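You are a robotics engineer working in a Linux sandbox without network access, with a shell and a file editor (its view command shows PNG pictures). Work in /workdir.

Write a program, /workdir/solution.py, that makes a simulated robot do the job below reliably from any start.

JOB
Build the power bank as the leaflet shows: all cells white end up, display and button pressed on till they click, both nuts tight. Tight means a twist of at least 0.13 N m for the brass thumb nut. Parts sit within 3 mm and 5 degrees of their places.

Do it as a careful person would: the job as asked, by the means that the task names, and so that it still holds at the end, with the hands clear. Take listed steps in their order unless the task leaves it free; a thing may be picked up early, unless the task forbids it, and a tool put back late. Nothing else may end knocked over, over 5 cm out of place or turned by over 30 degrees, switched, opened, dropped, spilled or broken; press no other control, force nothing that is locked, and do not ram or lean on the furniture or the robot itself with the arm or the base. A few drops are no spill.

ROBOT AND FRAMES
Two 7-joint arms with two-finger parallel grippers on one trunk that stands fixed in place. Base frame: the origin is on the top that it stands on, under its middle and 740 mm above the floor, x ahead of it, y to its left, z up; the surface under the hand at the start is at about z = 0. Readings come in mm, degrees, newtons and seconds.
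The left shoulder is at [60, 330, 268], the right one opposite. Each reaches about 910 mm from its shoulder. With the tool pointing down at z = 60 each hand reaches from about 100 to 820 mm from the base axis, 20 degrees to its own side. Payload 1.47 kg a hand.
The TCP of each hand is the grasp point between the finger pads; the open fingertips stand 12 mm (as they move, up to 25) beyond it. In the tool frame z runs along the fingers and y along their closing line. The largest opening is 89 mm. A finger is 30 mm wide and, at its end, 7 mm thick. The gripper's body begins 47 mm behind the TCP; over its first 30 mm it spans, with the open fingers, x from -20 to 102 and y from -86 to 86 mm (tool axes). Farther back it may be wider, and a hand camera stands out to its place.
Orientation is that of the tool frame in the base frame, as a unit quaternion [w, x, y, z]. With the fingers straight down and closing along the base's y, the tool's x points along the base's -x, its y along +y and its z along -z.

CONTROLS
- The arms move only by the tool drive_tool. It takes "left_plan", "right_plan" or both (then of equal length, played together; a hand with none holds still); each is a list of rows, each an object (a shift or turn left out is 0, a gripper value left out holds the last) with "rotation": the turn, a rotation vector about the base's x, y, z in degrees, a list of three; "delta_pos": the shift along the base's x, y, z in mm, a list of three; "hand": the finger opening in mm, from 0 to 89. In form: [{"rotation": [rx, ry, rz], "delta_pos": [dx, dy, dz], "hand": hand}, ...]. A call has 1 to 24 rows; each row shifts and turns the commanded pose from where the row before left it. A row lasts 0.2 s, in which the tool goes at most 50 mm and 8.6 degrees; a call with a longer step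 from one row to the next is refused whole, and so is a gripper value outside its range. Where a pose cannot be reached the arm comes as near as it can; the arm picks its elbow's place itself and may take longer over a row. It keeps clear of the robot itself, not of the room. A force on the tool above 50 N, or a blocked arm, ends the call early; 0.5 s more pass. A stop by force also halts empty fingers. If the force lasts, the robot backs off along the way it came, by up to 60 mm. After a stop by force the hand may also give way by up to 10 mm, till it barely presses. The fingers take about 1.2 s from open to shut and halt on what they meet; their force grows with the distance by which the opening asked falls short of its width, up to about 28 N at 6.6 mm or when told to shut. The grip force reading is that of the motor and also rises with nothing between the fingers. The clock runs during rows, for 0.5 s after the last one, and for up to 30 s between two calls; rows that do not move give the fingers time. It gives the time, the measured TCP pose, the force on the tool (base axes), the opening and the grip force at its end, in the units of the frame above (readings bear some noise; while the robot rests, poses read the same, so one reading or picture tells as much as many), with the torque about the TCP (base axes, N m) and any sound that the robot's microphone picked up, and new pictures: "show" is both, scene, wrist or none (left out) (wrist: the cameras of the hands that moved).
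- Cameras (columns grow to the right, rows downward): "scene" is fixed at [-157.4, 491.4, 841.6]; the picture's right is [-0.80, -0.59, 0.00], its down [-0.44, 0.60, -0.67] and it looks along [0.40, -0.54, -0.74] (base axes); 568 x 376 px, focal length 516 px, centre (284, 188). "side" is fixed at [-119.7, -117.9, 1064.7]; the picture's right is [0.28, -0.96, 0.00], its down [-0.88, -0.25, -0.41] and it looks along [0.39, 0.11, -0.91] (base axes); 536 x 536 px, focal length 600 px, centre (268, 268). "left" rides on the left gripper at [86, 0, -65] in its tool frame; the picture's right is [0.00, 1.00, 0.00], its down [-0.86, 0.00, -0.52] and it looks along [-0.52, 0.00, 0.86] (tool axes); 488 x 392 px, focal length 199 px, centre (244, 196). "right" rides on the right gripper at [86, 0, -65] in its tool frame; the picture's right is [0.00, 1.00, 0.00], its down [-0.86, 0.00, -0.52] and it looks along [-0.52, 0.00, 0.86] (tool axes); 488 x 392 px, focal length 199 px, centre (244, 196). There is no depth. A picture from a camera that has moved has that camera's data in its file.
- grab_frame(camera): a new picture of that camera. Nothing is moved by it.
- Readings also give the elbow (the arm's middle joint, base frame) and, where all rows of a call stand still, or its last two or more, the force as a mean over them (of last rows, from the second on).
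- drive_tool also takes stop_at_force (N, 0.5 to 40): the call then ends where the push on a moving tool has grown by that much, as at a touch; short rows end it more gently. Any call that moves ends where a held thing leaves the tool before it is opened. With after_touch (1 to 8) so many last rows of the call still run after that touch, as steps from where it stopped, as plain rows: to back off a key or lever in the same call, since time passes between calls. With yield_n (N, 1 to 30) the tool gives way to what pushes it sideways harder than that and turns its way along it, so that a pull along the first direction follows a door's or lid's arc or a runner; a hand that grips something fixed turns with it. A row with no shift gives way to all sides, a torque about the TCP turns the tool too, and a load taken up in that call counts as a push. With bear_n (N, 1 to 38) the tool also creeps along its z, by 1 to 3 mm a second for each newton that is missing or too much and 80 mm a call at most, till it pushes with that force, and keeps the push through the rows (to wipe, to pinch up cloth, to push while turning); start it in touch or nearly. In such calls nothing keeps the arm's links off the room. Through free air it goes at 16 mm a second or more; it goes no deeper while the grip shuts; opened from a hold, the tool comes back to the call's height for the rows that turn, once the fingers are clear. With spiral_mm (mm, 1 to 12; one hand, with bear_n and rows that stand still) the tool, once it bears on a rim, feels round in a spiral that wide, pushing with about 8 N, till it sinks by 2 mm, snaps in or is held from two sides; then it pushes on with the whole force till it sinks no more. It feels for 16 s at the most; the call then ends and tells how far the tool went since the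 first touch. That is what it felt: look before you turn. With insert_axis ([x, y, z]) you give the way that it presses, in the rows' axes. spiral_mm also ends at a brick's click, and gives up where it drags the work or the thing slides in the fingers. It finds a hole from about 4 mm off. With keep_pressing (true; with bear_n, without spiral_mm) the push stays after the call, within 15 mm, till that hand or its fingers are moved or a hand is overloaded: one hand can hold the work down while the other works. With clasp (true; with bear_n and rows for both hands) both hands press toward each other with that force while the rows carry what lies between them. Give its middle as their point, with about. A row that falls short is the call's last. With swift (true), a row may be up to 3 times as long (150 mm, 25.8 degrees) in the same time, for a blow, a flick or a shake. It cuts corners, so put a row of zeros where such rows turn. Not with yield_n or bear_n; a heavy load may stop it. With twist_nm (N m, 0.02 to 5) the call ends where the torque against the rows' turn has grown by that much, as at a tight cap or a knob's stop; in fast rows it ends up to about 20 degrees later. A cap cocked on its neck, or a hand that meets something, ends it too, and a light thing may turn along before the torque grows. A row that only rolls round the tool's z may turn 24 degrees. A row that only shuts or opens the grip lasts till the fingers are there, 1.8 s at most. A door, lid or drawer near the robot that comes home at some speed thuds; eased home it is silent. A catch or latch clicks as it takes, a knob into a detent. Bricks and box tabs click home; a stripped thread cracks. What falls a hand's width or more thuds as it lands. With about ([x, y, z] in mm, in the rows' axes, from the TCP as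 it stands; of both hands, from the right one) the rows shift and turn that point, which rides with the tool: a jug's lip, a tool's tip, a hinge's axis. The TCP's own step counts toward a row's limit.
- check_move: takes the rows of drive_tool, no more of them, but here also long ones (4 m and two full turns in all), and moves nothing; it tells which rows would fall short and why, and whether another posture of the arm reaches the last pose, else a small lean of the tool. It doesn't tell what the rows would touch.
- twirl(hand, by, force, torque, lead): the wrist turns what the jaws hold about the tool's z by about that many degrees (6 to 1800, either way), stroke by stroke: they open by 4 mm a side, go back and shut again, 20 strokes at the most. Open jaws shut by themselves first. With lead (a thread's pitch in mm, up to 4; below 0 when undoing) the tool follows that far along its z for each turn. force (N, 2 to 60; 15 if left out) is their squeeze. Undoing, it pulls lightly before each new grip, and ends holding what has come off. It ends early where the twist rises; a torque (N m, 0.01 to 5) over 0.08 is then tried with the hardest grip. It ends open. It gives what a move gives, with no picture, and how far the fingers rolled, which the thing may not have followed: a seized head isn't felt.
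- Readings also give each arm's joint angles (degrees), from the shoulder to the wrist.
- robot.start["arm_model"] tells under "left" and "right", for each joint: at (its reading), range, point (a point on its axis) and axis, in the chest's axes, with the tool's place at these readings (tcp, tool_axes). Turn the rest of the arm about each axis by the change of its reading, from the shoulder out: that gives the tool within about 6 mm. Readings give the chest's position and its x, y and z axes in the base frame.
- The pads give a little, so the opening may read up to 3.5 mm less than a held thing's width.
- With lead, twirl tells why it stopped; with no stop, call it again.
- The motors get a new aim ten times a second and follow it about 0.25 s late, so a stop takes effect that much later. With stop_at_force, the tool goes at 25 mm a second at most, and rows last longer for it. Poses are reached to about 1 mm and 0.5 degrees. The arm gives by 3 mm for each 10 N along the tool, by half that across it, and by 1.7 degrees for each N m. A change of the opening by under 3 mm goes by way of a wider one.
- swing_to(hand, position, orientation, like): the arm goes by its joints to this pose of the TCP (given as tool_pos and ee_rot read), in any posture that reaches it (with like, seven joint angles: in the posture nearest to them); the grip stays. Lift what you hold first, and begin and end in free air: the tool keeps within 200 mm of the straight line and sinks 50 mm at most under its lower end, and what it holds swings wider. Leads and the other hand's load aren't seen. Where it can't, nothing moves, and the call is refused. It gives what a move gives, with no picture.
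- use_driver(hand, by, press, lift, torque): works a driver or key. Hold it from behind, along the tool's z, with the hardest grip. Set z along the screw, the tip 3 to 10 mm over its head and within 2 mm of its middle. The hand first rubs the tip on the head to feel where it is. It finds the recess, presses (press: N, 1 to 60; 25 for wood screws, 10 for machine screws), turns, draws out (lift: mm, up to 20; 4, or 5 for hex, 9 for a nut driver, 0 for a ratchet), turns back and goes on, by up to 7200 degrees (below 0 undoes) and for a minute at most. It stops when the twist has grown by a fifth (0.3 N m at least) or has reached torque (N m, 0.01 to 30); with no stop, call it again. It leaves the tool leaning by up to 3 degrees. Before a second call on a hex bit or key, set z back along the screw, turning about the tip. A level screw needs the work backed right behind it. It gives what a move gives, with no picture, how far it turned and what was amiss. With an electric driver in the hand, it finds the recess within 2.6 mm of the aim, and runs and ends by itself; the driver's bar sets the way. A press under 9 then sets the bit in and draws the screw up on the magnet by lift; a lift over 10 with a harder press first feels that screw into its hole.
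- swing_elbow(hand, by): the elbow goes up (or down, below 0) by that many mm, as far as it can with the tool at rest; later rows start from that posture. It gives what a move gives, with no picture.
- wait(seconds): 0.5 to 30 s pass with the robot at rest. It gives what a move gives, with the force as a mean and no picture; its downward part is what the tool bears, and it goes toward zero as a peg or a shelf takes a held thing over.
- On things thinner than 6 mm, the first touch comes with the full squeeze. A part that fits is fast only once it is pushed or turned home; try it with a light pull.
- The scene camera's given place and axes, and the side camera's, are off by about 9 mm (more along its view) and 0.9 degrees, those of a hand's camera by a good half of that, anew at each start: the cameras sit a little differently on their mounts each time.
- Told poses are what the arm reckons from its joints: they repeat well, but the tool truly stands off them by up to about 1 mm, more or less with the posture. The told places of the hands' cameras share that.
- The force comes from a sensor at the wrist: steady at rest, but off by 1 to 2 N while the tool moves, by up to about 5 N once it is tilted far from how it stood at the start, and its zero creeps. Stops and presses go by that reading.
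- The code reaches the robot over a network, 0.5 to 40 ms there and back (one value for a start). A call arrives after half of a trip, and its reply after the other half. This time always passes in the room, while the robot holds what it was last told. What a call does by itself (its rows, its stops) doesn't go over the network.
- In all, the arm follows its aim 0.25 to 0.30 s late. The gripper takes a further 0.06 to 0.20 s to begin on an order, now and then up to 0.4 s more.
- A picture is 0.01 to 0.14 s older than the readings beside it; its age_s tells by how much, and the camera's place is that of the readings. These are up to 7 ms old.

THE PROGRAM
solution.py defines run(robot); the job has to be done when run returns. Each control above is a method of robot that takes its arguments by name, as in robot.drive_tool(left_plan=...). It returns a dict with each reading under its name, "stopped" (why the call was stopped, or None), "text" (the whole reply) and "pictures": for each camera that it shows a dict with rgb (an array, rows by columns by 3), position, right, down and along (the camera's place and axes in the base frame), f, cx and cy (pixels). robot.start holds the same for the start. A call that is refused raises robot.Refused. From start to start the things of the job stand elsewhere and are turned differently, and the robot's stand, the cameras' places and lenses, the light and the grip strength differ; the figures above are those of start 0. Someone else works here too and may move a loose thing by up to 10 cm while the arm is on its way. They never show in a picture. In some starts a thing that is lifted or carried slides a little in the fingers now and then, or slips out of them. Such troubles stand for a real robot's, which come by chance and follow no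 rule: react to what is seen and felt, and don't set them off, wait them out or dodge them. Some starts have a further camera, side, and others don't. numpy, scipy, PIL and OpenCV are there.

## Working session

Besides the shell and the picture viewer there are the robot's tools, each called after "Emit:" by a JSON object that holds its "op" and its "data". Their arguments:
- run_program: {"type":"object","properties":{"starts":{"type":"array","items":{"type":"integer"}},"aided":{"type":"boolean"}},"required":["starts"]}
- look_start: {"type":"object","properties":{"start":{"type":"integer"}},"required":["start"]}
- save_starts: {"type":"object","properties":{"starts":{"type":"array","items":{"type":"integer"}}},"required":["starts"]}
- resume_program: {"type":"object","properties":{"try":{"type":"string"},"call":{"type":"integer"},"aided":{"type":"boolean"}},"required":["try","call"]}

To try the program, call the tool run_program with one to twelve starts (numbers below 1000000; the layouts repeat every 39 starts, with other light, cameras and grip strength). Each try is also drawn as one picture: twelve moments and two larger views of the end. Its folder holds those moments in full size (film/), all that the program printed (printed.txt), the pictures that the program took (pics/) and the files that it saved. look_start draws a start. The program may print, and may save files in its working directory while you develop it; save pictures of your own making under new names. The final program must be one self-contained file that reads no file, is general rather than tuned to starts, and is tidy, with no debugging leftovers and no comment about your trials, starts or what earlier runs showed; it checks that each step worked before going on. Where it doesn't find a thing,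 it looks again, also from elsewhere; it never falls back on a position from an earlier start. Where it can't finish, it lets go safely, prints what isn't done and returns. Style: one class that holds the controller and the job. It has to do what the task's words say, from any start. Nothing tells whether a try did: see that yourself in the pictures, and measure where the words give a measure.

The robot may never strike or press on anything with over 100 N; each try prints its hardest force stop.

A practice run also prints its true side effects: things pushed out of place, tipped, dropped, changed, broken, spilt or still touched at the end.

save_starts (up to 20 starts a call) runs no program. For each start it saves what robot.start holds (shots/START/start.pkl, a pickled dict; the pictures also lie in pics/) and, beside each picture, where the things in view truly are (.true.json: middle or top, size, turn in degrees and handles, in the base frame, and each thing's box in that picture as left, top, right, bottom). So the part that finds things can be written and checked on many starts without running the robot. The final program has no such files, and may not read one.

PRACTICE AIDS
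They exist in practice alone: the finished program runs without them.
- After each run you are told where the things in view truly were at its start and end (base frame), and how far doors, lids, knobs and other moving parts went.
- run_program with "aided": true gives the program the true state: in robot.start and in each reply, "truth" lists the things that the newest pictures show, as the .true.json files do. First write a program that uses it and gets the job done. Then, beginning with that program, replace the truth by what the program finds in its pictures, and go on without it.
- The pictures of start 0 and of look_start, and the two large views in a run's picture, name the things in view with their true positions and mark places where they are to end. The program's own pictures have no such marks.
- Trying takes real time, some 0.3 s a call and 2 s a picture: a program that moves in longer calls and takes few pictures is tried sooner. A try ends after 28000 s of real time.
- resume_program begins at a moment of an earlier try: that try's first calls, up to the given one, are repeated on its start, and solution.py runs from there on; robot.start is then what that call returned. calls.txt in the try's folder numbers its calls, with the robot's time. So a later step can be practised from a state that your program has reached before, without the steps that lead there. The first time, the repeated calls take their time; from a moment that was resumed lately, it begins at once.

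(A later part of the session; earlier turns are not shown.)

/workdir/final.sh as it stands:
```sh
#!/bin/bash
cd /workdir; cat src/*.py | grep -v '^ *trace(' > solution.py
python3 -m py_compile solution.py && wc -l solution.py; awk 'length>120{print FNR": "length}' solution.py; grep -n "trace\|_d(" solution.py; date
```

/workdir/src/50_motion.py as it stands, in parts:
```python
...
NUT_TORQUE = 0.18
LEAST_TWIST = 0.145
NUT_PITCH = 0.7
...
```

```bash
cd /workdir && sed -i 's/LEAST_TWIST = 0.145/LEAST_TWIST = 0.15/' src/50_motion.py && ls -d runs/04[0-9]_* runs/05* | sed 's/runs\///' | awk -F_start '{printf "%s:%s(L%d) ", $1,$2,$2%39}'; echo; ./build.sh exp_run.py
```

```text
040:0(L0) 041:1(L1) 042:11(L11) 042:16(L16) 042:21(L21) 042:22(L22) 042:23(L23) 042:24(L24) 042:26(L26) 042:28(L28) 042:29(L29) 042:31(L31) 042:37(L37) 043:11(L11) 043:22(L22) 043:23(L23) 043:28(L28) 043:31(L31) 043:37(L37) 044:11(L11) 044:20(L20) 044:28(L28) 044:31(L31) 044:35(L35) 044:36(L36) 044:37(L37) 044:9(L9) 045:29(L29) 045:32(L32) 045:34(L34) 045:38(L38) 046:38(L38) 047:11(L11) 047:35(L35) 047:36(L36) 048:11(L11) 049:32(L32) 050:11(L11) 051:392(L2) 051:395(L5) 051:396(L6) 051:398(L8) 051:399(L9) 051:400(L10) 051:401(L11) 051:403(L13) 051:404(L14) 051:405(L15) 051:407(L17) 051:409(L19) 052:445(L16) 052:449(L20) 052:450(L21) 052:451(L22) 052:452(L23) 052:453(L24) 052:454(L25) 052:455(L26) 052:456(L27) 052:459(L30) 052:464(L35) 052:465(L36) 053:0(L0) 054:28(L28) 055:28(L28) 
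2069 solution.py
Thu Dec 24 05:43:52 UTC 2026
```

Emit:
{"op": "run_program", "data": {"starts": [471,472,475,480,486,496,497,499,500,501,502,505]}}

```text
start 471: the program ran to its end; ended at 2570 s after 1246 calls; force stops 0; side effects: none; picture: runs/056_start471/film.png
truly, at the start (base frame, mm): power bank base middle [245.0, -16.0, 54.0], turned 1.0 degrees; green contact plate middle [251.0, -206.0, 11.0], turned -89.0 degrees; black cell holder middle [240.0, -362.0, 12.0], turned -137.0 degrees; purple cell middle [467.0, 275.0, 33.0], turned -58.0 degrees; purple cell middle [305.0, 167.0, 33.0], turned -43.0 degrees; purple cell middle [439.0, 30.0, 33.0], turned 150.0 degrees; purple cell middle [357.0, -208.0, 33.0], turned 171.0 degrees; purple cell middle [248.0, 268.0, 33.0], turned -150.0 degrees; purple cell middle [255.0, 167.0, 33.0], turned 145.0 degrees; purple cell middle [255.0, 117.0, 33.0], turned -168.0 degrees; purple cell middle [255.0, 67.0, 33.0], turned -121.0 degrees; orange cell cap middle [358.0, -419.0, 7.0], turned 110.0 degrees; white spacer middle [344.0, -134.0, 5.0], turned -70.0 degrees; white spacer middle [392.0, -216.0, 5.0], turned 24.0 degrees; blue control board middle [130.0, 160.0, 7.0], turned -174.0 degrees; silver case middle [433.0, -62.0, 40.0], turned -33.0 degrees
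truly, at the end (base frame, mm): power bank base middle [250.0, -10.0, 54.0], turned -51.0 degrees; green contact plate middle [249.0, -10.0, 5.0], turned -51.0 degrees; black cell holder middle [250.0, -11.0, 20.0], turned 129.0 degrees; purple cell middle [238.0, 21.0, 40.0], turned -160.0 degrees; purple cell middle [277.0, -28.0, 40.0], turned -108.0 degrees; purple cell middle [251.0, 4.0, 40.0], turned 60.0 degrees; purple cell middle [261.0, -42.0, 40.0], turned 162.0 degrees; purple cell middle [264.0, -12.0, 40.0], turned 88.0 degrees; purple cell middle [235.0, -9.0, 40.0], turned 121.0 degrees; purple cell middle [248.0, -26.0, 40.0], turned 156.0 degrees; purple cell middle [221.0, 7.0, 40.0], turned 161.0 degrees; orange cell cap middle [250.0, -10.0, 68.0], turned 129.0 degrees; white spacer middle [279.0, -47.0, 80.0], turned -135.0 degrees; white spacer middle [219.0, 26.0, 80.0], turned 35.0 degrees; blue control board middle [250.0, -11.0, 92.0], turned 129.0 degrees; silver case middle [250.0, -10.0, 52.0], turned -51.0 degrees
Trouble: the nut does not come tight.
Trouble: the nut does not come tight.
Trouble: the power bank is not where it was.
Trouble: the nut does not come tight.
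Trouble: the nut does not come tight.
Trouble: the nut does not come tight.
Trouble: the nut does not come tight.
Trouble: the nut does not come tight.
Trouble: the nut does not come tight.
Trouble: the nut does not come tight.
Trouble: the nut does not come tight.
Trouble: the nut does not come tight.
Trouble: the nut does not come tight.
Trouble: the nut does not come tight.
Trouble: the nut does not come tight.
Trouble: the nut does not come tight.
The power bank is built.

start 472: the program ran to its end; ended at 2884 s after 1358 calls; force stops 0; side effects: none; picture: runs/056_start472/film.png
truly, at the start (base frame, mm): power bank base middle [213.0, -40.0, 54.0], turned -2.0 degrees; green contact plate middle [260.0, -158.0, 11.0], turned -88.0 degrees; black cell holder middle [167.0, -244.0, 12.0], turned 103.0 degrees; purple cell middle [305.0, 268.0, 33.0], turned -90.0 degrees; purple cell middle [305.0, 217.0, 33.0], turned -43.0 degrees; purple cell middle [305.0, 168.0, 33.0], turned 4.0 degrees; purple cell middle [317.0, 26.0, 33.0], turned 110.0 degrees; purple cell middle [181.0, 350.0, 33.0], turned -172.0 degrees; purple cell middle [255.0, 217.0, 33.0], turned 145.0 degrees; purple cell middle [255.0, 168.0, 33.0], turned -168.0 degrees; purple cell middle [255.0, 117.0, 33.0], turned -121.0 degrees; orange cell cap middle [384.0, -383.0, 7.0], turned -42.0 degrees; white spacer middle [239.0, -322.0, 5.0], turned 69.0 degrees; white spacer middle [309.0, -259.0, 5.0], turned -154.0 degrees; blue control board middle [369.0, -137.0, 7.0], turned -162.0 degrees; silver case middle [452.0, -11.0, 40.0], turned -95.0 degrees
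truly, at the end (base frame, mm): power bank base middle [245.0, -75.0, 54.0], turned -131.0 degrees; green contact plate middle [245.0, -76.0, 5.0], turned -131.0 degrees; black cell holder middle [244.0, -76.0, 20.0], turned 49.0 degrees; purple cell middle [273.0, -59.0, 40.0], turned 28.0 degrees; purple cell middle [260.0, -74.0, 40.0], turned -164.0 degrees; purple cell middle [232.0, -106.0, 40.0], turned -160.0 degrees; purple cell middle [257.0, -45.0, 40.0], turned -35.0 degrees; purple cell middle [216.0, -93.0, 40.0], turned 58.0 degrees; purple cell middle [246.0, -91.0, 40.0], turned 33.0 degrees; purple cell middle [243.0, -61.0, 40.0], turned 65.0 degrees; purple cell middle [230.0, -77.0, 40.0], turned 96.0 degrees; orange cell cap middle [244.0, -76.0, 68.0], turned -131.0 degrees; white spacer middle [276.0, -40.0, 80.0], turned -77.0 degrees; white spacer middle [214.0, -111.0, 80.0], turned 30.0 degrees; blue control board middle [244.0, -75.0, 92.0], turned 49.0 degrees; silver case middle [244.0, -76.0, 52.0], turned 50.0 degrees
Trouble: the nut does not come tight.
Trouble: the power bank is not where it was.
Trouble: the nut does not come tight.
Trouble: the nut does not come tight.
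Trouble: the power bank is not where it was.
Trouble: the nut does not come tight.
Trouble: the power bank is not where it was.
Trouble: the nut does not come tight.
Trouble: the power bank is not where it was.
Trouble: the nut does not come tight.
Trouble: the nut does not come tight.
Trouble: the power bank is not where it was.
Trouble: the nut does not come tight.
The power bank is built.

start 475: the program ran to its end; ended at 1989 s after 1009 calls; force stops 0; side effects: none; picture: runs/056_start475/film.png
truly, at the start (base frame, mm): power bank base middle [178.0, -112.0, 54.0], turned -74.0 degrees; green contact plate middle [249.0, -399.0, 11.0], turned -113.0 degrees; black cell holder middle [352.0, -183.0, 12.0], turned -102.0 degrees; purple cell middle [326.0, 70.0, 33.0], turned -92.0 degrees; purple cell middle [305.0, -33.0, 33.0], turned -43.0 degrees; purple cell middle [347.0, -93.0, 33.0], turned 94.0 degrees; purple cell middle [241.0, -226.0, 33.0], turned -156.0 degrees; purple cell middle [147.0, 11.0, 33.0], turned 5.0 degrees; purple cell middle [255.0, -33.0, 33.0], turned 145.0 degrees; purple cell middle [255.0, -82.0, 33.0], turned -168.0 degrees; purple cell middle [255.0, -133.0, 33.0], turned -121.0 degrees; orange cell cap middle [216.0, -284.0, 7.0], turned 174.0 degrees; white spacer middle [160.0, -635.0, 5.0], turned -84.0 degrees; white spacer middle [388.0, -509.0, 5.0], turned 6.0 degrees; blue control board middle [409.0, -46.0, 14.0], turned -83.0 degrees; silver case middle [448.0, -200.0, 40.0], turned -90.0 degrees
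truly, at the end (base frame, mm): power bank base middle [491.0, 62.0, 54.0], turned -31.0 degrees; green contact plate middle [491.0, 62.0, 5.0], turned -31.0 degrees; black cell holder middle [492.0, 62.0, 20.0], turned 149.0 degrees; purple cell middle [459.0, 69.0, 40.0], turned -118.0 degrees; purple cell middle [496.0, 48.0, 40.0], turned -56.0 degrees; purple cell middle [477.0, 59.0, 40.0], turned 132.0 degrees; purple cell middle [513.0, 37.0, 40.0], turned -164.0 degrees; purple cell middle [470.0, 88.0, 40.0], turned -18.0 degrees; purple cell middle [525.0, 55.0, 40.0], turned 83.0 degrees; purple cell middle [488.0, 76.0, 40.0], turned 144.0 degrees; purple cell middle [506.0, 66.0, 40.0], turned -115.0 degrees; orange cell cap middle [492.0, 62.0, 68.0], turned 149.0 degrees; white spacer middle [451.0, 86.0, 80.0], turned -20.0 degrees; white spacer middle [533.0, 38.0, 80.0], turned 10.0 degrees; blue control board middle [491.0, 62.0, 92.0], turned -31.0 degrees; silver case middle [492.0, 62.0, 52.0], turned -31.0 degrees
Trouble: stopped in row 8 (right hand): the held thing left the tool; the commanded pose is now the measured one.
Trouble: stopped in row 8 (left hand): the held thing left the tool; the commanded pose is now the measured one.
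Trouble: the nut does not come tight.
Trouble: the power bank is not where it was.
The power bank is built.

start 480: the program ran to its end; ended at 1018 s after 564 calls; force stops 0; side effects: none; picture: runs/056_start480/film.png
truly, at the start (base frame, mm): power bank base middle [134.0, 103.0, 54.0], turned -112.0 degrees; green contact plate middle [316.0, -195.0, 3.0], turned -85.0 degrees; black cell holder middle [400.0, -143.0, 12.0], turned 93.0 degrees; purple cell middle [305.0, 267.0, 33.0], turned -90.0 degrees; purple cell middle [305.0, 217.0, 33.0], turned -43.0 degrees; purple cell middle [305.0, 167.0, 33.0], turned 4.0 degrees; purple cell middle [304.0, 62.0, 33.0], turned -83.0 degrees; purple cell middle [196.0, 239.0, 33.0], turned 95.0 degrees; purple cell middle [255.0, 217.0, 33.0], turned 145.0 degrees; purple cell middle [255.0, 167.0, 33.0], turned -168.0 degrees; purple cell middle [255.0, 117.0, 33.0], turned -121.0 degrees; orange cell cap middle [361.0, -417.0, 7.0], turned -44.0 degrees; white spacer middle [71.0, -96.0, 5.0], turned 15.0 degrees; white spacer middle [560.0, -235.0, 5.0], turned -49.0 degrees; blue control board middle [379.0, 274.0, 11.0], turned -61.0 degrees; silver case middle [432.0, 10.0, 40.0], turned 138.0 degrees
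truly, at the end (base frame, mm): power bank base middle [181.0, -31.0, 54.0], turned -119.0 degrees; green contact plate middle [181.0, -32.0, 5.0], turned -119.0 degrees; black cell holder middle [181.0, -31.0, 20.0], turned 61.0 degrees; purple cell middle [157.0, -53.0, 40.0], turned -69.0 degrees; purple cell middle [185.0, -45.0, 40.0], turned -125.0 degrees; purple cell middle [175.0, -64.0, 40.0], turned -28.0 degrees; purple cell middle [187.0, 1.0, 40.0], turned -98.0 degrees; purple cell middle [195.0, -27.0, 40.0], turned 83.0 degrees; purple cell middle [205.0, -9.0, 40.0], turned 141.0 degrees; purple cell middle [177.0, -17.0, 40.0], turned 156.0 degrees; purple cell middle [167.0, -36.0, 40.0], turned -104.0 degrees; orange cell cap middle [181.0, -31.0, 68.0], turned 61.0 degrees; white spacer middle [158.0, -72.0, 80.0], turned 6.0 degrees; white spacer middle [560.0, -235.0, 5.0], turned -49.0 degrees; blue control board middle [379.0, 274.0, 11.0], turned -61.0 degrees; silver case middle [432.0, 10.0, 40.0], turned 138.0 degrees
Trouble: no spacer is within reach.
Trouble: no spacer is within reach.
Trouble: no spacer is within reach.
Trouble: no spacer is within reach.
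Trouble: no spacer is within reach.
Trouble: no spacer is within reach.
Trouble: no spacer is within reach.
Trouble: no spacer is within reach.
Trouble: no spacer is within reach.
Trouble: no spacer is within reach.
Trouble: no spacer is within reach.
Trouble: no spacer is within reach.
Trouble: no spacer is within reach.
Trouble: no spacer is within reach.
Not done: spacer, control board, button, display, case, lid, thumb nut.

start 486: the program ran to its end; ended at 1299 s after 781 calls; force stops 0; side effects: none; picture: runs/056_start486/film.png
truly, at the start (base frame, mm): power bank base middle [284.0, -481.0, 54.0], turned -147.0 degrees; green contact plate middle [219.0, -637.0, 3.0], turned -83.0 degrees; black cell holder middle [105.0, -697.0, 12.0], turned -29.0 degrees; purple cell middle [305.0, -182.0, 33.0], turned -90.0 degrees; purple cell middle [305.0, -233.0, 33.0], turned -43.0 degrees; purple cell middle [305.0, -282.0, 33.0], turned 4.0 degrees; purple cell middle [362.0, -340.0, 33.0], turned -96.0 degrees; purple cell middle [139.0, -252.0, 33.0], turned 61.0 degrees; purple cell middle [255.0, -233.0, 33.0], turned 145.0 degrees; purple cell middle [255.0, -282.0, 33.0], turned -168.0 degrees; purple cell middle [145.0, -400.0, 33.0], turned -156.0 degrees; orange cell cap middle [352.0, -667.0, 7.0], turned -55.0 degrees; white spacer middle [178.0, -521.0, 5.0], turned -150.0 degrees; white spacer middle [326.0, -761.0, 5.0], turned 62.0 degrees; blue control board middle [457.0, -484.0, 7.0], turned 59.0 degrees; silver case middle [116.0, -536.0, 40.0], turned 102.0 degrees
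truly, at the end (base frame, mm): power bank base middle [170.0, -30.0, 54.0], turned -90.0 degrees; green contact plate middle [221.0, -76.0, 9.0], turned 74.0 degrees; black cell holder middle [105.0, -697.0, 12.0], turned -29.0 degrees; purple cell middle [305.0, -182.0, 33.0], turned -90.0 degrees; purple cell middle [305.0, -233.0, 33.0], turned -43.0 degrees; purple cell middle [305.0, -282.0, 33.0], turned 4.0 degrees; purple cell middle [362.0, -340.0, 33.0], turned -96.0 degrees; purple cell middle [139.0, -252.0, 33.0], turned 61.0 degrees; purple cell middle [255.0, -233.0, 33.0], turned 145.0 degrees; purple cell middle [255.0, -282.0, 33.0], turned -168.0 degrees; purple cell middle [145.0, -400.0, 33.0], turned -156.0 degrees; orange cell cap middle [352.0, -667.0, 7.0], turned -55.0 degrees; white spacer middle [178.0, -521.0, 5.0], turned -150.0 degrees; white spacer middle [326.0, -761.0, 5.0], turned 62.0 degrees; blue control board middle [457.0, -484.0, 7.0], turned 59.0 degrees; silver case middle [116.0, -536.0, 40.0], turned 102.0 degrees
Trouble: something is in the way of the fingers.
Trouble: the hand met something on its way.
Trouble: no contact plate is found.
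Trouble: no contact plate is found.
Trouble: no contact plate is found.
Trouble: no contact plate is found.
Trouble: no contact plate is found.
Trouble: no contact plate is found.
Trouble: no contact plate is found.
Trouble: no contact plate is found.
Trouble: no contact plate is found.
Trouble: no contact plate is found.
Trouble: no contact plate is found.
Not done: contact plate, cell holder, cell, cell cap, spacer, control board, button, display, case, lid, thumb nut.

start 496: the program ran to its end; ended at 823 s after 410 calls; force stops 0; side effects: none; picture: runs/056_start496/film.png
truly, at the start (base frame, mm): power bank base middle [353.0, -5.0, 54.0], turned 158.0 degrees; green contact plate middle [165.0, -148.0, 7.0], turned -62.0 degrees; black cell holder middle [301.0, -318.0, 12.0], turned 91.0 degrees; purple cell middle [255.0, 268.0, 33.0], turned -90.0 degrees; purple cell middle [255.0, 217.0, 33.0], turned -43.0 degrees; purple cell middle [255.0, 168.0, 33.0], turned 4.0 degrees; purple cell middle [456.0, 12.0, 33.0], turned -4.0 degrees; purple cell middle [137.0, 211.0, 33.0], turned -152.0 degrees; purple cell middle [205.0, 217.0, 33.0], turned 145.0 degrees; purple cell middle [205.0, 168.0, 33.0], turned -168.0 degrees; purple cell middle [205.0, 117.0, 33.0], turned -121.0 degrees; orange cell cap middle [317.0, -152.0, 7.0], turned -101.0 degrees; white spacer middle [274.0, 64.0, 5.0], turned 158.0 degrees; white spacer middle [417.0, -172.0, 5.0], turned -12.0 degrees; blue control board middle [328.0, 276.0, 11.0], turned 75.0 degrees; silver case middle [142.0, 27.0, 40.0], turned -161.0 degrees
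truly, at the end (base frame, mm): power bank base middle [354.0, -6.0, 54.0], turned 158.0 degrees; green contact plate middle [354.0, -6.0, 5.0], turned -22.0 degrees; black cell holder middle [354.0, -6.0, 20.0], turned 158.0 degrees; purple cell middle [396.0, 48.0, 9.0], turned -118.0 degrees; purple cell middle [379.0, -28.0, 40.0], turned -47.0 degrees; purple cell middle [368.0, -1.0, 40.0], turned -19.0 degrees; purple cell middle [387.0, -8.0, 40.0], turned -25.0 degrees; purple cell middle [340.0, -12.0, 40.0], turned 134.0 degrees; purple cell middle [328.0, 15.0, 40.0], turned 122.0 degrees; purple cell middle [321.0, -4.0, 40.0], turned 124.0 degrees; purple cell middle [348.0, 7.0, 40.0], turned -153.0 degrees; orange cell cap middle [317.0, -152.0, 7.0], turned -101.0 degrees; white spacer middle [274.0, 64.0, 5.0], turned 158.0 degrees; white spacer middle [417.0, -172.0, 5.0], turned -12.0 degrees; blue control board middle [328.0, 276.0, 11.0], turned 75.0 degrees; silver case middle [142.0, 27.0, 40.0], turned -161.0 degrees
Trouble: stopped (right hand): the held thing left the tool; the commanded pose is now the measured one.
Trouble: no cell is within reach.
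Trouble: no cell is within reach.
Trouble: no cell is within reach.
Trouble: no cell is within reach.
Trouble: no cell is within reach.
Trouble: no cell is within reach.
Trouble: no cell is within reach.
Trouble: no cell is within reach.
Trouble: no cell is within reach.
Trouble: no cell is within reach.
Trouble: no cell is within reach.
Trouble: no cell is within reach.
Trouble: no cell is within reach.
Trouble: no cell is within reach.
Not done: cell, cell cap, spacer, control board, button, display, case, lid, thumb nut.

start 497: the program ran to its end; ended at 820 s after 539 calls; force stops 0; side effects: none; picture: runs/056_start497/film.png
truly, at the start (base frame, mm): power bank base middle [84.0, -125.0, 54.0], turned -83.0 degrees; green contact plate middle [315.0, -307.0, 7.0], turned -123.0 degrees; black cell holder middle [308.0, -189.0, 12.0], turned 6.0 degrees; purple cell middle [214.0, 73.0, 33.0], turned 116.0 degrees; purple cell middle [305.0, 67.0, 33.0], turned -43.0 degrees; purple cell middle [305.0, 17.0, 33.0], turned 4.0 degrees; purple cell middle [305.0, -119.0, 33.0], turned -96.0 degrees; purple cell middle [269.0, 163.0, 33.0], turned -93.0 degrees; purple cell middle [255.0, 67.0, 33.0], turned 145.0 degrees; purple cell middle [255.0, 17.0, 33.0], turned -168.0 degrees; purple cell middle [296.0, -81.0, 33.0], turned 104.0 degrees; orange cell cap middle [221.0, -489.0, 7.0], turned 179.0 degrees; white spacer middle [283.0, -424.0, 5.0], turned 11.0 degrees; white spacer middle [354.0, -474.0, 5.0], turned 95.0 degrees; blue control board middle [431.0, 148.0, 7.0], turned 172.0 degrees; silver case middle [491.0, -188.0, 40.0], turned -82.0 degrees
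truly, at the end (base frame, mm): power bank base middle [133.0, 152.0, 54.0], turned -86.0 degrees; green contact plate middle [133.0, 152.0, 6.0], turned -87.0 degrees; black cell holder middle [134.0, 153.0, 20.0], turned 94.0 degrees; purple cell middle [121.0, 164.0, 41.0], turned 126.0 degrees; purple cell middle [136.0, 155.0, 53.0], turned -39.0 degrees; purple cell middle [121.0, 184.0, 41.0], turned 13.0 degrees; purple cell middle [305.0, -119.0, 33.0], turned -96.0 degrees; purple cell middle [125.0, 120.0, 41.0], turned -121.0 degrees; purple cell middle [141.0, 186.0, 41.0], turned -165.0 degrees; purple cell middle [146.0, 141.0, 41.0], turned -119.0 degrees; purple cell middle [170.0, -10.0, 33.0], turned 115.0 degrees; orange cell cap middle [221.0, -489.0, 7.0], turned 179.0 degrees; blue control board middle [431.0, 148.0, 7.0], turned 172.0 degrees; silver case middle [491.0, -188.0, 40.0], turned -82.0 degrees; grey top plate middle [467.0, 35.0, 12.0], turned -87.0 degrees; charge display middle [382.0, -65.0, 5.0], turned 77.0 degrees
Trouble: stopped in row 2 (right hand): the held thing left the tool; the commanded pose is now the measured one.
Trouble: the hand met something on its way.
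Trouble: the hand met something on its way.
Trouble: the hand met something on its way.
Trouble: the hand met something on its way.
Trouble: the hand met something on its way.
Trouble: the hand met something on its way.
Trouble: the hand met something on its way.
Trouble: the hand met something on its way.
Trouble: the hand met something on its way.
Trouble: the hand met something on its way.
Trouble: the hand met something on its way.
Trouble: the hand met something on its way.
Trouble: the hand met something on its way.
Trouble: the hand met something on its way.
Trouble: the cell cannot be brought there as it is held.
Not done: cell, cell cap, spacer, control board, button, display, case, lid, thumb nut.

start 499: the program ran to its end; ended at 2208 s after 1164 calls; force stops 0; side effects: none; picture: runs/056_start499/film.png
truly, at the start (base frame, mm): power bank base middle [378.0, -299.0, 54.0], turned -28.0 degrees; green contact plate middle [270.0, -353.0, 8.0], turned -84.0 degrees; black cell holder middle [331.0, -539.0, 12.0], turned -81.0 degrees; purple cell middle [324.0, 56.0, 33.0], turned -111.0 degrees; purple cell middle [305.0, -33.0, 33.0], turned -43.0 degrees; purple cell middle [305.0, -83.0, 33.0], turned 4.0 degrees; purple cell middle [305.0, -133.0, 33.0], turned 51.0 degrees; purple cell middle [154.0, 38.0, 33.0], turned -98.0 degrees; purple cell middle [255.0, -33.0, 33.0], turned 145.0 degrees; purple cell middle [255.0, -83.0, 33.0], turned -168.0 degrees; purple cell middle [255.0, -133.0, 33.0], turned -121.0 degrees; orange cell cap middle [150.0, -443.0, 7.0], turned 32.0 degrees; white spacer middle [238.0, -210.0, 5.0], turned -16.0 degrees; white spacer middle [169.0, -298.0, 5.0], turned 83.0 degrees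; blue control board middle [371.0, -121.0, 12.0], turned 97.0 degrees; silver case middle [488.0, -344.0, 40.0], turned -96.0 degrees
truly, at the end (base frame, mm): power bank base middle [455.0, 58.0, 54.0], turned -35.0 degrees; green contact plate middle [454.0, 58.0, 5.0], turned -35.0 degrees; black cell holder middle [455.0, 58.0, 20.0], turned -35.0 degrees; purple cell middle [487.0, 48.0, 40.0], turned -142.0 degrees; purple cell middle [452.0, 72.0, 40.0], turned -59.0 degrees; purple cell middle [470.0, 60.0, 40.0], turned 19.0 degrees; purple cell middle [457.0, 43.0, 40.0], turned 10.0 degrees; purple cell middle [435.0, 84.0, 40.0], turned -52.0 degrees; purple cell middle [424.0, 67.0, 40.0], turned 90.0 degrees; purple cell middle [440.0, 55.0, 40.0], turned 153.0 degrees; purple cell middle [475.0, 30.0, 40.0], turned -76.0 degrees; orange cell cap middle [455.0, 58.0, 68.0], turned 145.0 degrees; white spacer middle [416.0, 85.0, 80.0], turned 22.0 degrees; white spacer middle [494.0, 31.0, 80.0], turned 87.0 degrees; blue control board middle [455.0, 58.0, 92.0], turned -35.0 degrees; silver case middle [456.0, 58.0, 52.0], turned -35.0 degrees
Trouble: the nut does not come tight.
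Trouble: the power bank is not where it was.
Trouble: the power bank is not where it was.
Trouble: the nut does not come tight.
Trouble: the nut does not come tight.
Trouble: the nut does not come tight.
Trouble: the nut does not come tight.
The power bank is built.

start 500: the program ran to its end; ended at 914 s after 529 calls; force stops 0; side effects: none; picture: runs/056_start500/film.png
truly, at the start (base frame, mm): power bank base middle [202.0, -10.0, 54.0], turned -87.0 degrees; green contact plate middle [199.0, -158.0, 11.0], turned -87.0 degrees; black cell holder middle [377.0, -334.0, 12.0], turned -78.0 degrees; purple cell middle [474.0, 311.0, 33.0], turned 127.0 degrees; purple cell middle [255.0, 217.0, 33.0], turned -43.0 degrees; purple cell middle [255.0, 168.0, 33.0], turned 4.0 degrees; purple cell middle [281.0, 16.0, 33.0], turned 1.0 degrees; purple cell middle [264.0, 380.0, 33.0], turned 101.0 degrees; purple cell middle [205.0, 217.0, 33.0], turned 145.0 degrees; purple cell middle [205.0, 168.0, 33.0], turned -168.0 degrees; purple cell middle [146.0, 148.0, 33.0], turned 146.0 degrees; orange cell cap middle [248.0, -365.0, 7.0], turned -54.0 degrees; white spacer middle [474.0, -234.0, 5.0], turned -39.0 degrees; white spacer middle [203.0, -268.0, 5.0], turned -16.0 degrees; blue control board middle [94.0, -42.0, 7.0], turned 103.0 degrees; silver case middle [435.0, -33.0, 40.0], turned 88.0 degrees
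truly, at the end (base frame, mm): power bank base middle [202.0, -11.0, 54.0], turned -87.0 degrees; green contact plate middle [202.0, -11.0, 5.0], turned -87.0 degrees; black cell holder middle [202.0, -11.0, 20.0], turned -87.0 degrees; purple cell middle [194.0, -43.0, 40.0], turned 93.0 degrees; purple cell middle [192.0, -1.0, 40.0], turned -41.0 degrees; purple cell middle [190.0, 20.0, 40.0], turned -23.0 degrees; purple cell middle [212.0, 0.0, 40.0], turned 18.0 degrees; purple cell middle [264.0, 380.0, 33.0], turned 101.0 degrees; purple cell middle [211.0, 21.0, 40.0], turned 86.0 degrees; purple cell middle [213.0, -21.0, 40.0], turned -180.0 degrees; purple cell middle [214.0, -42.0, 40.0], turned 149.0 degrees; orange cell cap middle [248.0, -365.0, 7.0], turned -54.0 degrees; blue control board middle [94.0, -42.0, 7.0], turned 103.0 degrees; silver case middle [435.0, -33.0, 40.0], turned 88.0 degrees; grey top plate middle [422.0, 146.0, 11.0], turned -92.0 degrees; charge display middle [366.0, -77.0, 5.0], turned 69.0 degrees
Trouble: the cell is not where it was.
Trouble: the cell is not where it was.
Trouble: the cell is not where it was.
Trouble: the cell is not where it was.
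Trouble: the cell is not where it was.
Trouble: the cell is not where it was.
Trouble: the cell is not where it was.
Trouble: the cell is not where it was.
Trouble: the cell is not where it was.
Trouble: the cell is not where it was.
Trouble: the cell is not where it was.
Trouble: the cell is not where it was.
Trouble: the cell is not where it was.
Trouble: the cell is not where it was.
Not done: cell, cell cap, spacer, control board, button, display, case, lid, thumb nut.

start 501: the program ran to its end; ended at 2056 s after 1022 calls; force stops 0; side effects: none; picture: runs/056_start501/film.png
truly, at the start (base frame, mm): power bank base middle [281.0, -21.0, 54.0], turned 63.0 degrees; green contact plate middle [352.0, -236.0, 3.0], turned -81.0 degrees; black cell holder middle [271.0, -434.0, 12.0], turned -172.0 degrees; purple cell middle [305.0, 217.0, 33.0], turned -90.0 degrees; purple cell middle [305.0, 167.0, 33.0], turned -43.0 degrees; purple cell middle [392.0, 126.0, 34.0], turned -76.0 degrees; purple cell middle [437.0, 45.0, 33.0], turned -41.0 degrees; purple cell middle [177.0, 284.0, 33.0], turned -65.0 degrees; purple cell middle [255.0, 167.0, 33.0], turned 145.0 degrees; purple cell middle [255.0, 117.0, 33.0], turned -168.0 degrees; purple cell middle [197.0, -145.0, 33.0], turned -144.0 degrees; orange cell cap middle [437.0, -439.0, 7.0], turned 121.0 degrees; white spacer middle [268.0, -300.0, 5.0], turned 160.0 degrees; blue control board middle [97.0, 134.0, 7.0], turned -83.0 degrees; silver case middle [443.0, -65.0, 40.0], turned 113.0 degrees; grey top plate middle [459.0, 148.0, 11.0], turned -81.0 degrees
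truly, at the end (base frame, mm): power bank base middle [298.0, -23.0, 54.0], turned 36.0 degrees; green contact plate middle [298.0, -23.0, 5.0], turned -143.0 degrees; black cell holder middle [297.0, -23.0, 20.0], turned -143.0 degrees; purple cell middle [329.0, -13.0, 40.0], turned -166.0 degrees; purple cell middle [283.0, -21.0, 40.0], turned -83.0 degrees; purple cell middle [295.0, -38.0, 40.0], turned -86.0 degrees; purple cell middle [316.0, 4.0, 40.0], turned -92.0 degrees; purple cell middle [279.0, -50.0, 40.0], turned -15.0 degrees; purple cell middle [300.0, -8.0, 40.0], turned 65.0 degrees; purple cell middle [266.0, -34.0, 40.0], turned 156.0 degrees; orange cell cap middle [297.0, -23.0, 68.0], turned -143.0 degrees; blue control board middle [297.0, -23.0, 92.0], turned 36.0 degrees; silver case middle [297.0, -23.0, 52.0], turned 36.0 degrees; grey top plate middle [298.0, -23.0, 96.0], turned 36.0 degrees; charge display middle [302.0, -19.0, 94.0], turned -143.0 degrees; red button cap middle [321.0, -5.0, 95.0], turned -89.0 degrees
Trouble: the nut does not come tight.
Trouble: the nut does not come tight.
Trouble: the power bank is not where it was.
Trouble: the nut does not come tight.
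Trouble: the nut does not come tight.
Trouble: the nut does not come tight.
Trouble: the nut does not come tight.
Trouble: the nut does not come tight.
The power bank is built.

start 502: the program ran to its end; ended at 2828 s after 1332 calls; force stops 0; side effects: none; picture: runs/056_start502/film.png
truly, at the start (base frame, mm): power bank base middle [343.0, -40.0, 54.0], turned -93.0 degrees; green contact plate middle [177.0, -216.0, 3.0], turned -120.0 degrees; black cell holder middle [354.0, -217.0, 12.0], turned -127.0 degrees; purple cell middle [437.0, 280.0, 33.0], turned 116.0 degrees; purple cell middle [305.0, 167.0, 33.0], turned -43.0 degrees; purple cell middle [305.0, 117.0, 33.0], turned 4.0 degrees; purple cell middle [479.0, 38.0, 33.0], turned -19.0 degrees; purple cell middle [217.0, 261.0, 33.0], turned -64.0 degrees; purple cell middle [255.0, 167.0, 33.0], turned 145.0 degrees; purple cell middle [255.0, 117.0, 33.0], turned -168.0 degrees; purple cell middle [255.0, 67.0, 33.0], turned -121.0 degrees; orange cell cap middle [443.0, -421.0, 7.0], turned 119.0 degrees; white spacer middle [242.0, -117.0, 5.0], turned -49.0 degrees; white spacer middle [261.0, -53.0, 5.0], turned 95.0 degrees; blue control board middle [138.0, -40.0, 7.0], turned 46.0 degrees; silver case middle [474.0, -67.0, 40.0], turned 92.0 degrees
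truly, at the end (base frame, mm): power bank base middle [359.0, -83.0, 54.0], turned 88.0 degrees; green contact plate middle [359.0, -83.0, 5.0], turned 88.0 degrees; black cell holder middle [359.0, -83.0, 20.0], turned 88.0 degrees; purple cell middle [370.0, -52.0, 40.0], turned 167.0 degrees; purple cell middle [369.0, -73.0, 40.0], turned 114.0 degrees; purple cell middle [349.0, -73.0, 40.0], turned -126.0 degrees; purple cell middle [348.0, -93.0, 40.0], turned -171.0 degrees; purple cell middle [347.0, -114.0, 40.0], turned 126.0 degrees; purple cell middle [369.0, -94.0, 40.0], turned -33.0 degrees; purple cell middle [368.0, -115.0, 40.0], turned 8.0 degrees; purple cell middle [349.0, -52.0, 40.0], turned 70.0 degrees; orange cell cap middle [359.0, -83.0, 68.0], turned 88.0 degrees; white spacer middle [357.0, -131.0, 80.0], turned 133.0 degrees; white spacer middle [360.0, -36.0, 80.0], turned -58.0 degrees; blue control board middle [359.0, -83.0, 92.0], turned -92.0 degrees; silver case middle [359.0, -83.0, 52.0], turned -92.0 degrees
Trouble: stopped in row 12 (left hand): the held thing left the tool; the commanded pose is now the measured one.
Trouble: the nut does not come tight.
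Trouble: the power bank is not where it was.
Trouble: the nut does not come tight.
Trouble: the hand fell short of its aim.
Trouble: the hand fell short of its aim.
Trouble: the power bank is not where it was.
Trouble: the power bank is not where it was.
Trouble: the nut does not come tight.
Trouble: the nut does not come tight.
Trouble: the nut does not come tight.
Trouble: the nut does not come tight.
Trouble: the nut does not come tight.
Trouble: the nut does not come tight.
Trouble: the nut does not come tight.
Trouble: the nut does not come tight.
Trouble: the nut does not come tight.
Trouble: the nut does not come tight.
Trouble: the nut does not come tight.
Trouble: the nut does not come tight.
Trouble: the nut does not come tight.
Not done: tightening a nut.

start 505: the program ran to its end; ended at 2431 s after 1204 calls; force stops 0; side effects: none; picture: runs/056_start505/film.png
truly, at the start (base frame, mm): power bank base middle [234.0, -237.0, 54.0], turned -112.0 degrees; green contact plate middle [318.0, -457.0, 3.0], turned -110.0 degrees; black cell holder middle [339.0, -309.0, 12.0], turned -93.0 degrees; purple cell middle [305.0, 17.0, 33.0], turned -90.0 degrees; purple cell middle [305.0, -33.0, 33.0], turned -43.0 degrees; purple cell middle [305.0, -83.0, 33.0], turned 4.0 degrees; purple cell middle [408.0, -242.0, 33.0], turned 59.0 degrees; purple cell middle [132.0, 121.0, 33.0], turned 160.0 degrees; purple cell middle [255.0, -33.0, 33.0], turned 145.0 degrees; purple cell middle [255.0, -83.0, 33.0], turned -168.0 degrees; purple cell middle [255.0, -133.0, 33.0], turned -121.0 degrees; orange cell cap middle [577.0, -552.0, 7.0], turned 63.0 degrees; white spacer middle [164.0, -552.0, 5.0], turned 174.0 degrees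; white spacer middle [396.0, -381.0, 5.0], turned -156.0 degrees; blue control board middle [387.0, -112.0, 13.0], turned 129.0 degrees; silver case middle [487.0, -198.0, 40.0], turned 88.0 degrees
truly, at the end (base frame, mm): power bank base middle [128.0, 48.0, 54.0], turned 14.0 degrees; black cell holder middle [128.0, 48.0, 20.0], turned 14.0 degrees; purple cell middle [116.0, 55.0, 40.0], turned -138.0 degrees; purple cell middle [156.0, 65.0, 40.0], turned -110.0 degrees; purple cell middle [161.0, 45.0, 40.0], turned -40.0 degrees; purple cell middle [95.0, 50.0, 40.0], turned 0.0 degrees; purple cell middle [121.0, 35.0, 40.0], turned 149.0 degrees; purple cell middle [100.0, 30.0, 40.0], turned 83.0 degrees; purple cell middle [141.0, 40.0, 40.0], turned 169.0 degrees; purple cell middle [136.0, 60.0, 40.0], turned -177.0 degrees; orange cell cap middle [128.0, 48.0, 68.0], turned 14.0 degrees; white spacer middle [82.0, 37.0, 80.0], turned 160.0 degrees; blue control board middle [128.0, 49.0, 92.0], turned 14.0 degrees; silver case middle [128.0, 48.0, 52.0], turned 14.0 degrees; grey top plate middle [128.0, 48.0, 96.0], turned 14.0 degrees; charge display middle [134.0, 50.0, 94.0], turned 14.0 degrees
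Trouble: the cell holder is not where it was.
Trouble: the nut does not come tight.
Trouble: the nut does not come tight.
Trouble: the power bank is not where it was.
Trouble: the nut does not come tight.
Trouble: the nut does not come tight.
Trouble: the nut does not come tight.
Trouble: the power bank is not where it was.
Trouble: the nut does not come tight.
Trouble: the power bank is not where it was.
Trouble: the nut does not come tight.
The power bank is built.
```

```bash
cd /workdir; cp -r src src_v7_nut; cp src_v6/* src/; ./final.sh
for r in 052 056; do for d in runs/${r}_start*; do echo $d $(stat -c %y $(ls -tr $d/*.* $d/pics/* | head -1) | cut -c12-19) $(stat -c %y $d/trace.txt | cut -c12-19) $(tail -1 $d/trace.txt); done; done
echo; grep -h "twist\|tight" runs/056_start471/trace.txt | cut -c1-150 | head -16
for s in 480 486 496 497 500; do echo "=== $s"; n=$(grep -n '!! Trouble' runs/056_start$s/trace.txt | head -1 | cut -d: -f1); sed -n "$((n-5)),$((n+16))p" runs/056_start$s/trace.txt | cut -c1-150; done
```

```text
1951 solution.py
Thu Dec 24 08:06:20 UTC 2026
runs/052_start445 00:00:00 05:25:35 end 907 1666.3 cpu 134
runs/052_start449 00:00:00 05:30:20 end 895 1730.7 cpu 301
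runs/052_start450 00:00:00 05:29:31 end 948 1760.3 cpu 225
runs/052_start451 00:00:00 05:22:11 end 818 1473.1 cpu 93
runs/052_start452 00:00:00 05:21:26 end 801 1450.6 cpu 97
runs/052_start453 00:00:00 05:27:08 end 883 1575.0 cpu 131
runs/052_start454 00:00:00 05:24:23 end 843 1521.4 cpu 130
runs/052_start455 00:00:00 05:28:28 end 888 1644.6 cpu 121
runs/052_start456 00:00:00 05:24:38 end 808 1522.6 cpu 141
runs/052_start459 00:00:00 05:27:14 end 898 1640.1 cpu 149
runs/052_start464 00:00:00 05:32:07 end 1029 1832.5 cpu 152
runs/052_start465 00:00:00 05:26:22 end 865 1595.3 cpu 179
runs/056_start471 00:00:00 07:52:08 end 1246 2570.0 cpu 125
runs/056_start472 00:00:00 07:55:06 end 1358 2883.8 cpu 228
runs/056_start475 00:00:00 07:01:35 end 1009 1989.0 cpu 141
runs/056_start480 00:00:00 06:22:49 end 564 1018.2 cpu 242
runs/056_start486 00:00:00 06:22:23 end 781 1299.3 cpu 138
runs/056_start496 00:00:00 06:13:58 end 410 823.2 cpu 271
runs/056_start497 00:00:00 06:16:29 end 539 820.1 cpu 97
runs/056_start499 00:00:00 07:17:26 end 1164 2207.5 cpu 188
runs/056_start500 00:00:00 06:18:36 end 529 913.6 cpu 210
runs/056_start501 00:00:00 07:15:49 end 1022 2056.4 cpu 148
runs/056_start502 00:00:00 07:59:50 end 1332 2827.9 cpu 168
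runs/056_start505 00:00:00 07:33:44 end 1204 2430.5 cpu 156

  STOP 707 twirl the twist at the wrist rose to the torque asked for
  twist 0.01 [0.08, 0.07, 0.09] [-1.1  1.   8.8] [1.76 -1.39 1.31|0.25 0.12 19.55]
  twist 0.01 [0.02, 0.08, 0.12] [ 0.3 -1.3  7.5] [-0.08 0.07 0.30|0.43 -0.28 3.13]
  STOP 711 twirl the twist at the wrist rose to the torque asked for
  twist 0.02 [0.12, 0.11, 0.04] [-0.7  0.6  6.2] [0.09 -1.73 2.13|0.29 -0.03 19.95]
  twist 0.02 [0.11, 0.27, 0.07] [-1.3 -0.1  8.1] [0.01 -0.22 0.20|-0.13 0.22 2.95]
!! Trouble: the nut does not come tight.
  STOP 755 twirl the twist at the wrist rose to the torque asked for
  twist 0.03 [-0.12, -0.07, 0.15] [-1.1  0.6  7.9] [-0.85 -1.64 0.89|0.23 -0.29 19.74]
  twist 0.03 [-0.01, 0.0, 0.11] [-1.1  0.3  8.4] [-0.09 -0.04 0.30|-0.01 0.15 2.96]
  STOP 759 twirl the twist at the wrist rose to the torque asked for
  twist 0.04 [-0.06, -0.09, 0.14] [-1.1  1.7  5.5] [-1.60 -0.91 1.50|0.39 -0.21 19.91]
  twist 0.04 [-0.05, -0.12, 0.14] [-1.7  0.8  8.4] [-0.50 -0.07 0.20|0.09 0.07 2.67]
  STOP 763 twirl the twist at the wrist rose to the torque asked for
  twist 0.03 [-0.05, -0.01, 0.01] [0.  0.2 0.6] [-1.04 -0.27 0.30|-0.01 -0.32 5.37]
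  twist 0.03 [-0.14, -0.13, 0.14] [-1.1 -0.2  6.9] [-0.78 0.17 0.51|0.49 -0.05 2.29]
=== 480
  lower 72.0 74.25 [0.7 0.2 1.3]
  assembly base (180.1 -31.7 -0.2 y-119.3 t0.0) [-0.30 0.45 -0.16|-0.00 -0.00 0.41] 0.70/559
  seated spacer (156.7 -73.1 75.1 y150.7 t0.0) [0.13 0.08 0.14|0.03 -0.02 -0.00] 0.68/54
== checkpoint spacer call 547 t 838.6
--- spacer 547 838.6 cpu 98
!! Trouble: no spacer is within reach.
!! Trouble: no spacer is within reach.
!! Trouble: no spacer is within reach.
!! Trouble: no spacer is within reach.
!! Trouble: no spacer is within reach.
!! Trouble: no spacer is within reach.
!! Trouble: no spacer is within reach.
!! Trouble: no spacer is within reach.
!! Trouble: no spacer is within reach.
!! Trouble: no spacer is within reach.
!! Trouble: no spacer is within reach.
!! Trouble: no spacer is within reach.
!! Trouble: no spacer is within reach.
!! Trouble: no spacer is within reach.
== checkpoint spacer call 560 t 997.6
!! Not done: spacer, control board, button, display, case, lid, thumb nut.
end 564 1018.2 cpu 242
=== 486
--- contact plate 169 324.9 cpu 72
  plan contact plate right 6.51 54 0.0 45 None
  refit plate (219.0 -635.7 -0.9 y96.6 t0.7) [0.64 0.20 -0.73|-0.01 -0.20 -0.15] 0.72/262
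  refit plate (219.0 -636.6 -0.1 y96.7 t0.4) [-0.87 0.12 0.80|-0.38 -0.02 0.09] 0.73/550
  down [-0.86 -0.44  6.62]
!! Trouble: something is in the way of the fingers.
  plan contact plate right 9.26 54 0.0 45 [ 460. -140.]
  refit plate (219.1 -636.4 -0.2 y96.6 t1.3) [0.20 -0.12 -0.05|0.82 -0.51 -0.10] 0.76/274
  refit plate (219.0 -636.4 0.2 y96.6 t0.5) [0.02 0.13 0.31|-0.68 0.60 0.02] 0.73/564
  down [ 0.13 -1.22 -0.36]
  grip -0.36 45.2 [ 1.9 -0.6  2.1]
  load [0.26 0.13 -0.15|-0.10 0.09 -0.15] now [-25.65 0.13 -25.09|0.22 0.06 -0.33] 0.78/270
  refit plate (459.7 -140.4 -0.3 y-134.9 t1.0) [0.49 0.01 -0.31|-0.78 -0.60 0.11] 0.75/273
  plan contact plate right 4.17 54 0.0 45 None
  refit plate (459.8 -140.1 0.3 y-135.1 t0.4) [-0.27 -0.07 0.64|0.37 0.56 -0.18] 0.84/263
  refit plate (459.5 -140.6 -0.1 y-135.0 t0.1) [0.51 0.14 -0.46|0.40 0.14 0.07] 0.79/549
  down [ 0.38 -0.5  -1.76]
  grip -1.76 44.9 [-1.2  0.1  2.9]
  load [0.24 -0.02 -0.07|-0.03 -0.16 0.09] now [0.44 -0.02 -23.70|-0.09 -0.16 0.06] 0.83/264
  assembly base (170.4 -29.8 0.4 y-89.8 t0.0) [-0.12 -0.05 0.35|0.00 0.00 0.15] 0.67/315
  assembly base (170.4 -29.8 0.4 y-89.8 t0.0) [-0.00 0.00 0.36|0.00 0.00 0.00] 0.67/313
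  STOP 230 drive_tool stopped in row 1 (right hand): the held thing left the tool; the commanded pose is now the measured one
=== 496
  refit cell (255.0 267.3 -0.1 y2.9 t0.0) [-0.09 0.29 -0.04|0.00 0.00 0.00] 0.72/115
  down [ 0.25 -0.66  0.1 ]
  grip 0.1 17.9 [ 0.2 -0.4  0.2]
  STOP 337 swing_to stopped (right hand): the held thing left the tool; the commanded pose is now the measured one
  extra 337 {'heard': 'thud'}
!! Trouble: stopped (right hand): the held thing left the tool; the commanded pose is now the measured one.
  assembly base (353.5 -6.3 0.1 y157.9 t0.0) [-0.12 -0.29 0.10|0.00 -0.00 0.17] 0.45/616
  seated cell (360.0 -20.4 9.4 y157.9 t0.2) [-0.80 0.06 1.42|-0.03 -0.23 0.00] 0.29/45
  assembly base (353.5 -6.4 0.1 y157.9 t0.0) [0.04 0.04 0.13|0.00 -0.00 -0.04] 0.44/605
  seated cell (338.4 -14.3 7.8 y157.7 t0.6) [0.35 2.24 -0.16|-0.61 0.09 0.00] 0.29/45
  search cell [ 198.9 -180.3  518.9  139.7]
  found fallen cell (396.1 47.6 0.0 y151.9 t0.0) 0.75 0.97
  white end -0.45
  white end -0.57
  white end -0.84
  plan cell right 7.79 27.2 0.0 18.2 None
  refit cell (136.4 210.8 -0.1 y-0.4 t0.0) [-0.17 -0.13 -0.00|0.00 0.00 0.00] 0.61/58
  refit cell (136.7 210.7 -0.0 y-0.4 t0.0) [0.28 -0.10 0.07|0.00 0.00 -0.00] 0.71/147
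  down [ 0.34 -0.15  0.02]
  grip 0.02 17.9 [ 0.2 -0.2  0. ]
  load [0.12 0.15 0.01|0.09 -0.03 0.00] now [0.83 0.15 -77.20|0.21 -0.14 -0.03] 0.80/81
  assembly base (353.3 -6.6 0.3 y158.0 t0.0) [0.05 0.30 0.27|-0.00 -0.00 0.11] 0.49/646
=== 497
  refit cell (305.5 66.4 -0.5 y-6.1 t0.0) [-0.25 -0.13 -0.02|0.00 0.00 0.00] 0.51/118
  down [0.3  0.11 0.96]
  grip 0.96 17.9 [-1.   0.1  0.2]
  extra 322 {'heard': 'thud'}
  STOP 324 drive_tool stopped in row 2 (right hand): the held thing left the tool; the commanded pose is now the measured one
!! Trouble: stopped in row 2 (right hand): the held thing left the tool; the commanded pose is now the measured one.
  assembly base (133.6 152.0 -0.0 y-86.3 t0.0) [0.12 0.09 -0.01|0.00 0.00 -0.04] 0.49/589
  seated cell (121.4 182.2 6.8 y-86.3 t0.2) [0.55 0.29 -1.17|-0.10 0.15 0.00] 0.13/43
  assembly base (133.5 152.0 -0.0 y-86.3 t0.0) [-0.02 -0.04 -0.04|-0.00 0.00 -0.04] 0.50/605
  seated cell (142.5 162.5 8.1 y-86.3 t0.3) [0.75 -0.82 0.09|0.23 0.23 -0.00] 0.31/45
  search cell [ -6.7  26.9 313.3 346.9]
  plan cell right 4.65 27.2 0.0 18.2 None
  refit cell (305.5 17.4 0.2 y4.3 t0.0) [-0.08 -0.18 0.02|0.00 0.00 -0.00] 0.55/47
  refit cell (305.4 17.1 0.3 y4.3 t0.0) [-0.11 -0.30 0.10|0.00 0.00 -0.00] 0.65/119
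  down [0.16 0.2  0.55]
  grip 0.55 17.9 [-1.2 -0.2  0.1]
  load [0.50 -0.05 0.04|-0.06 -0.10 0.00] now [0.55 -0.05 -77.70|-0.14 0.04 0.01] 0.59/81
  assembly base (133.4 152.0 0.1 y-86.4 t0.0) [-0.04 -0.09 0.07|0.00 0.00 -0.09] 0.51/612
  assembly base (133.4 152.0 0.1 y-86.4 t0.0) [0.00 -0.00 0.08|0.00 0.00 -0.00] 0.51/611
  load [-0.20 0.07 -0.02|0.02 0.12 0.00] now [0.35 0.03 -77.72|-0.12 0.16 0.01] 0.65/82
  assembly base (133.5 151.8 0.2 y-86.5 t0.0) [0.18 0.05 0.17|0.00 0.00 -0.06] 0.50/1109
  assembly base (133.5 151.8 0.1 y-86.5 t0.0) [0.08 0.01 0.08|0.00 0.00 0.00] 0.52/516
=== 500
--- cell 353 522.0 cpu 56
  plan cell right 8.78 27.2 20.0 18.2 [340.  80.]
  refit cell (263.0 379.4 -0.1 y0.5 t0.0) [-0.84 0.18 0.01|0.00 0.00 0.00] 0.26/44
  search cell [103.87 219.24 423.87 440.  ]
  found cell (262.8 379.2 -0.0 y-0.0 t0.0) 0.52 1.00
!! Trouble: the cell is not where it was.
  plan cell right 10.07 27.2 20.0 18.2 [340.  80.]
  refit cell (263.4 379.4 0.0 y-0.0 t0.0) [0.60 0.20 0.01|0.00 0.00 -0.00] 0.24/44
  search cell [102.83 219.22 422.83 440.  ]
  found cell (263.7 379.1 0.2 y0.0 t0.0) 0.42 0.99
!! Trouble: the cell is not where it was.
  plan cell right 9.99 27.2 20.0 18.2 [340.  80.]
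  refit cell (263.3 379.2 0.2 y0.0 t0.0) [-0.46 0.16 0.01|0.00 0.00 0.00] 0.23/44
  search cell [103.75 219.08 423.75 440.  ]
  found cell (263.1 379.5 -0.0 y0.0 t0.0) 0.55 0.99
!! Trouble: the cell is not where it was.
  plan cell right 9.75 27.2 20.0 18.2 [340.  80.]
  refit cell (263.3 379.4 0.0 y0.0 t0.0) [0.23 -0.11 0.01|0.00 0.00 0.00] 0.27/44
  search cell [103.08 219.46 423.08 440.  ]
  found cell (263.2 379.3 -0.0 y0.0 t0.0) 0.48 1.00
!! Trouble: the cell is not where it was.
  plan cell right 10.08 27.2 20.0 18.2 [340.  80.]
```

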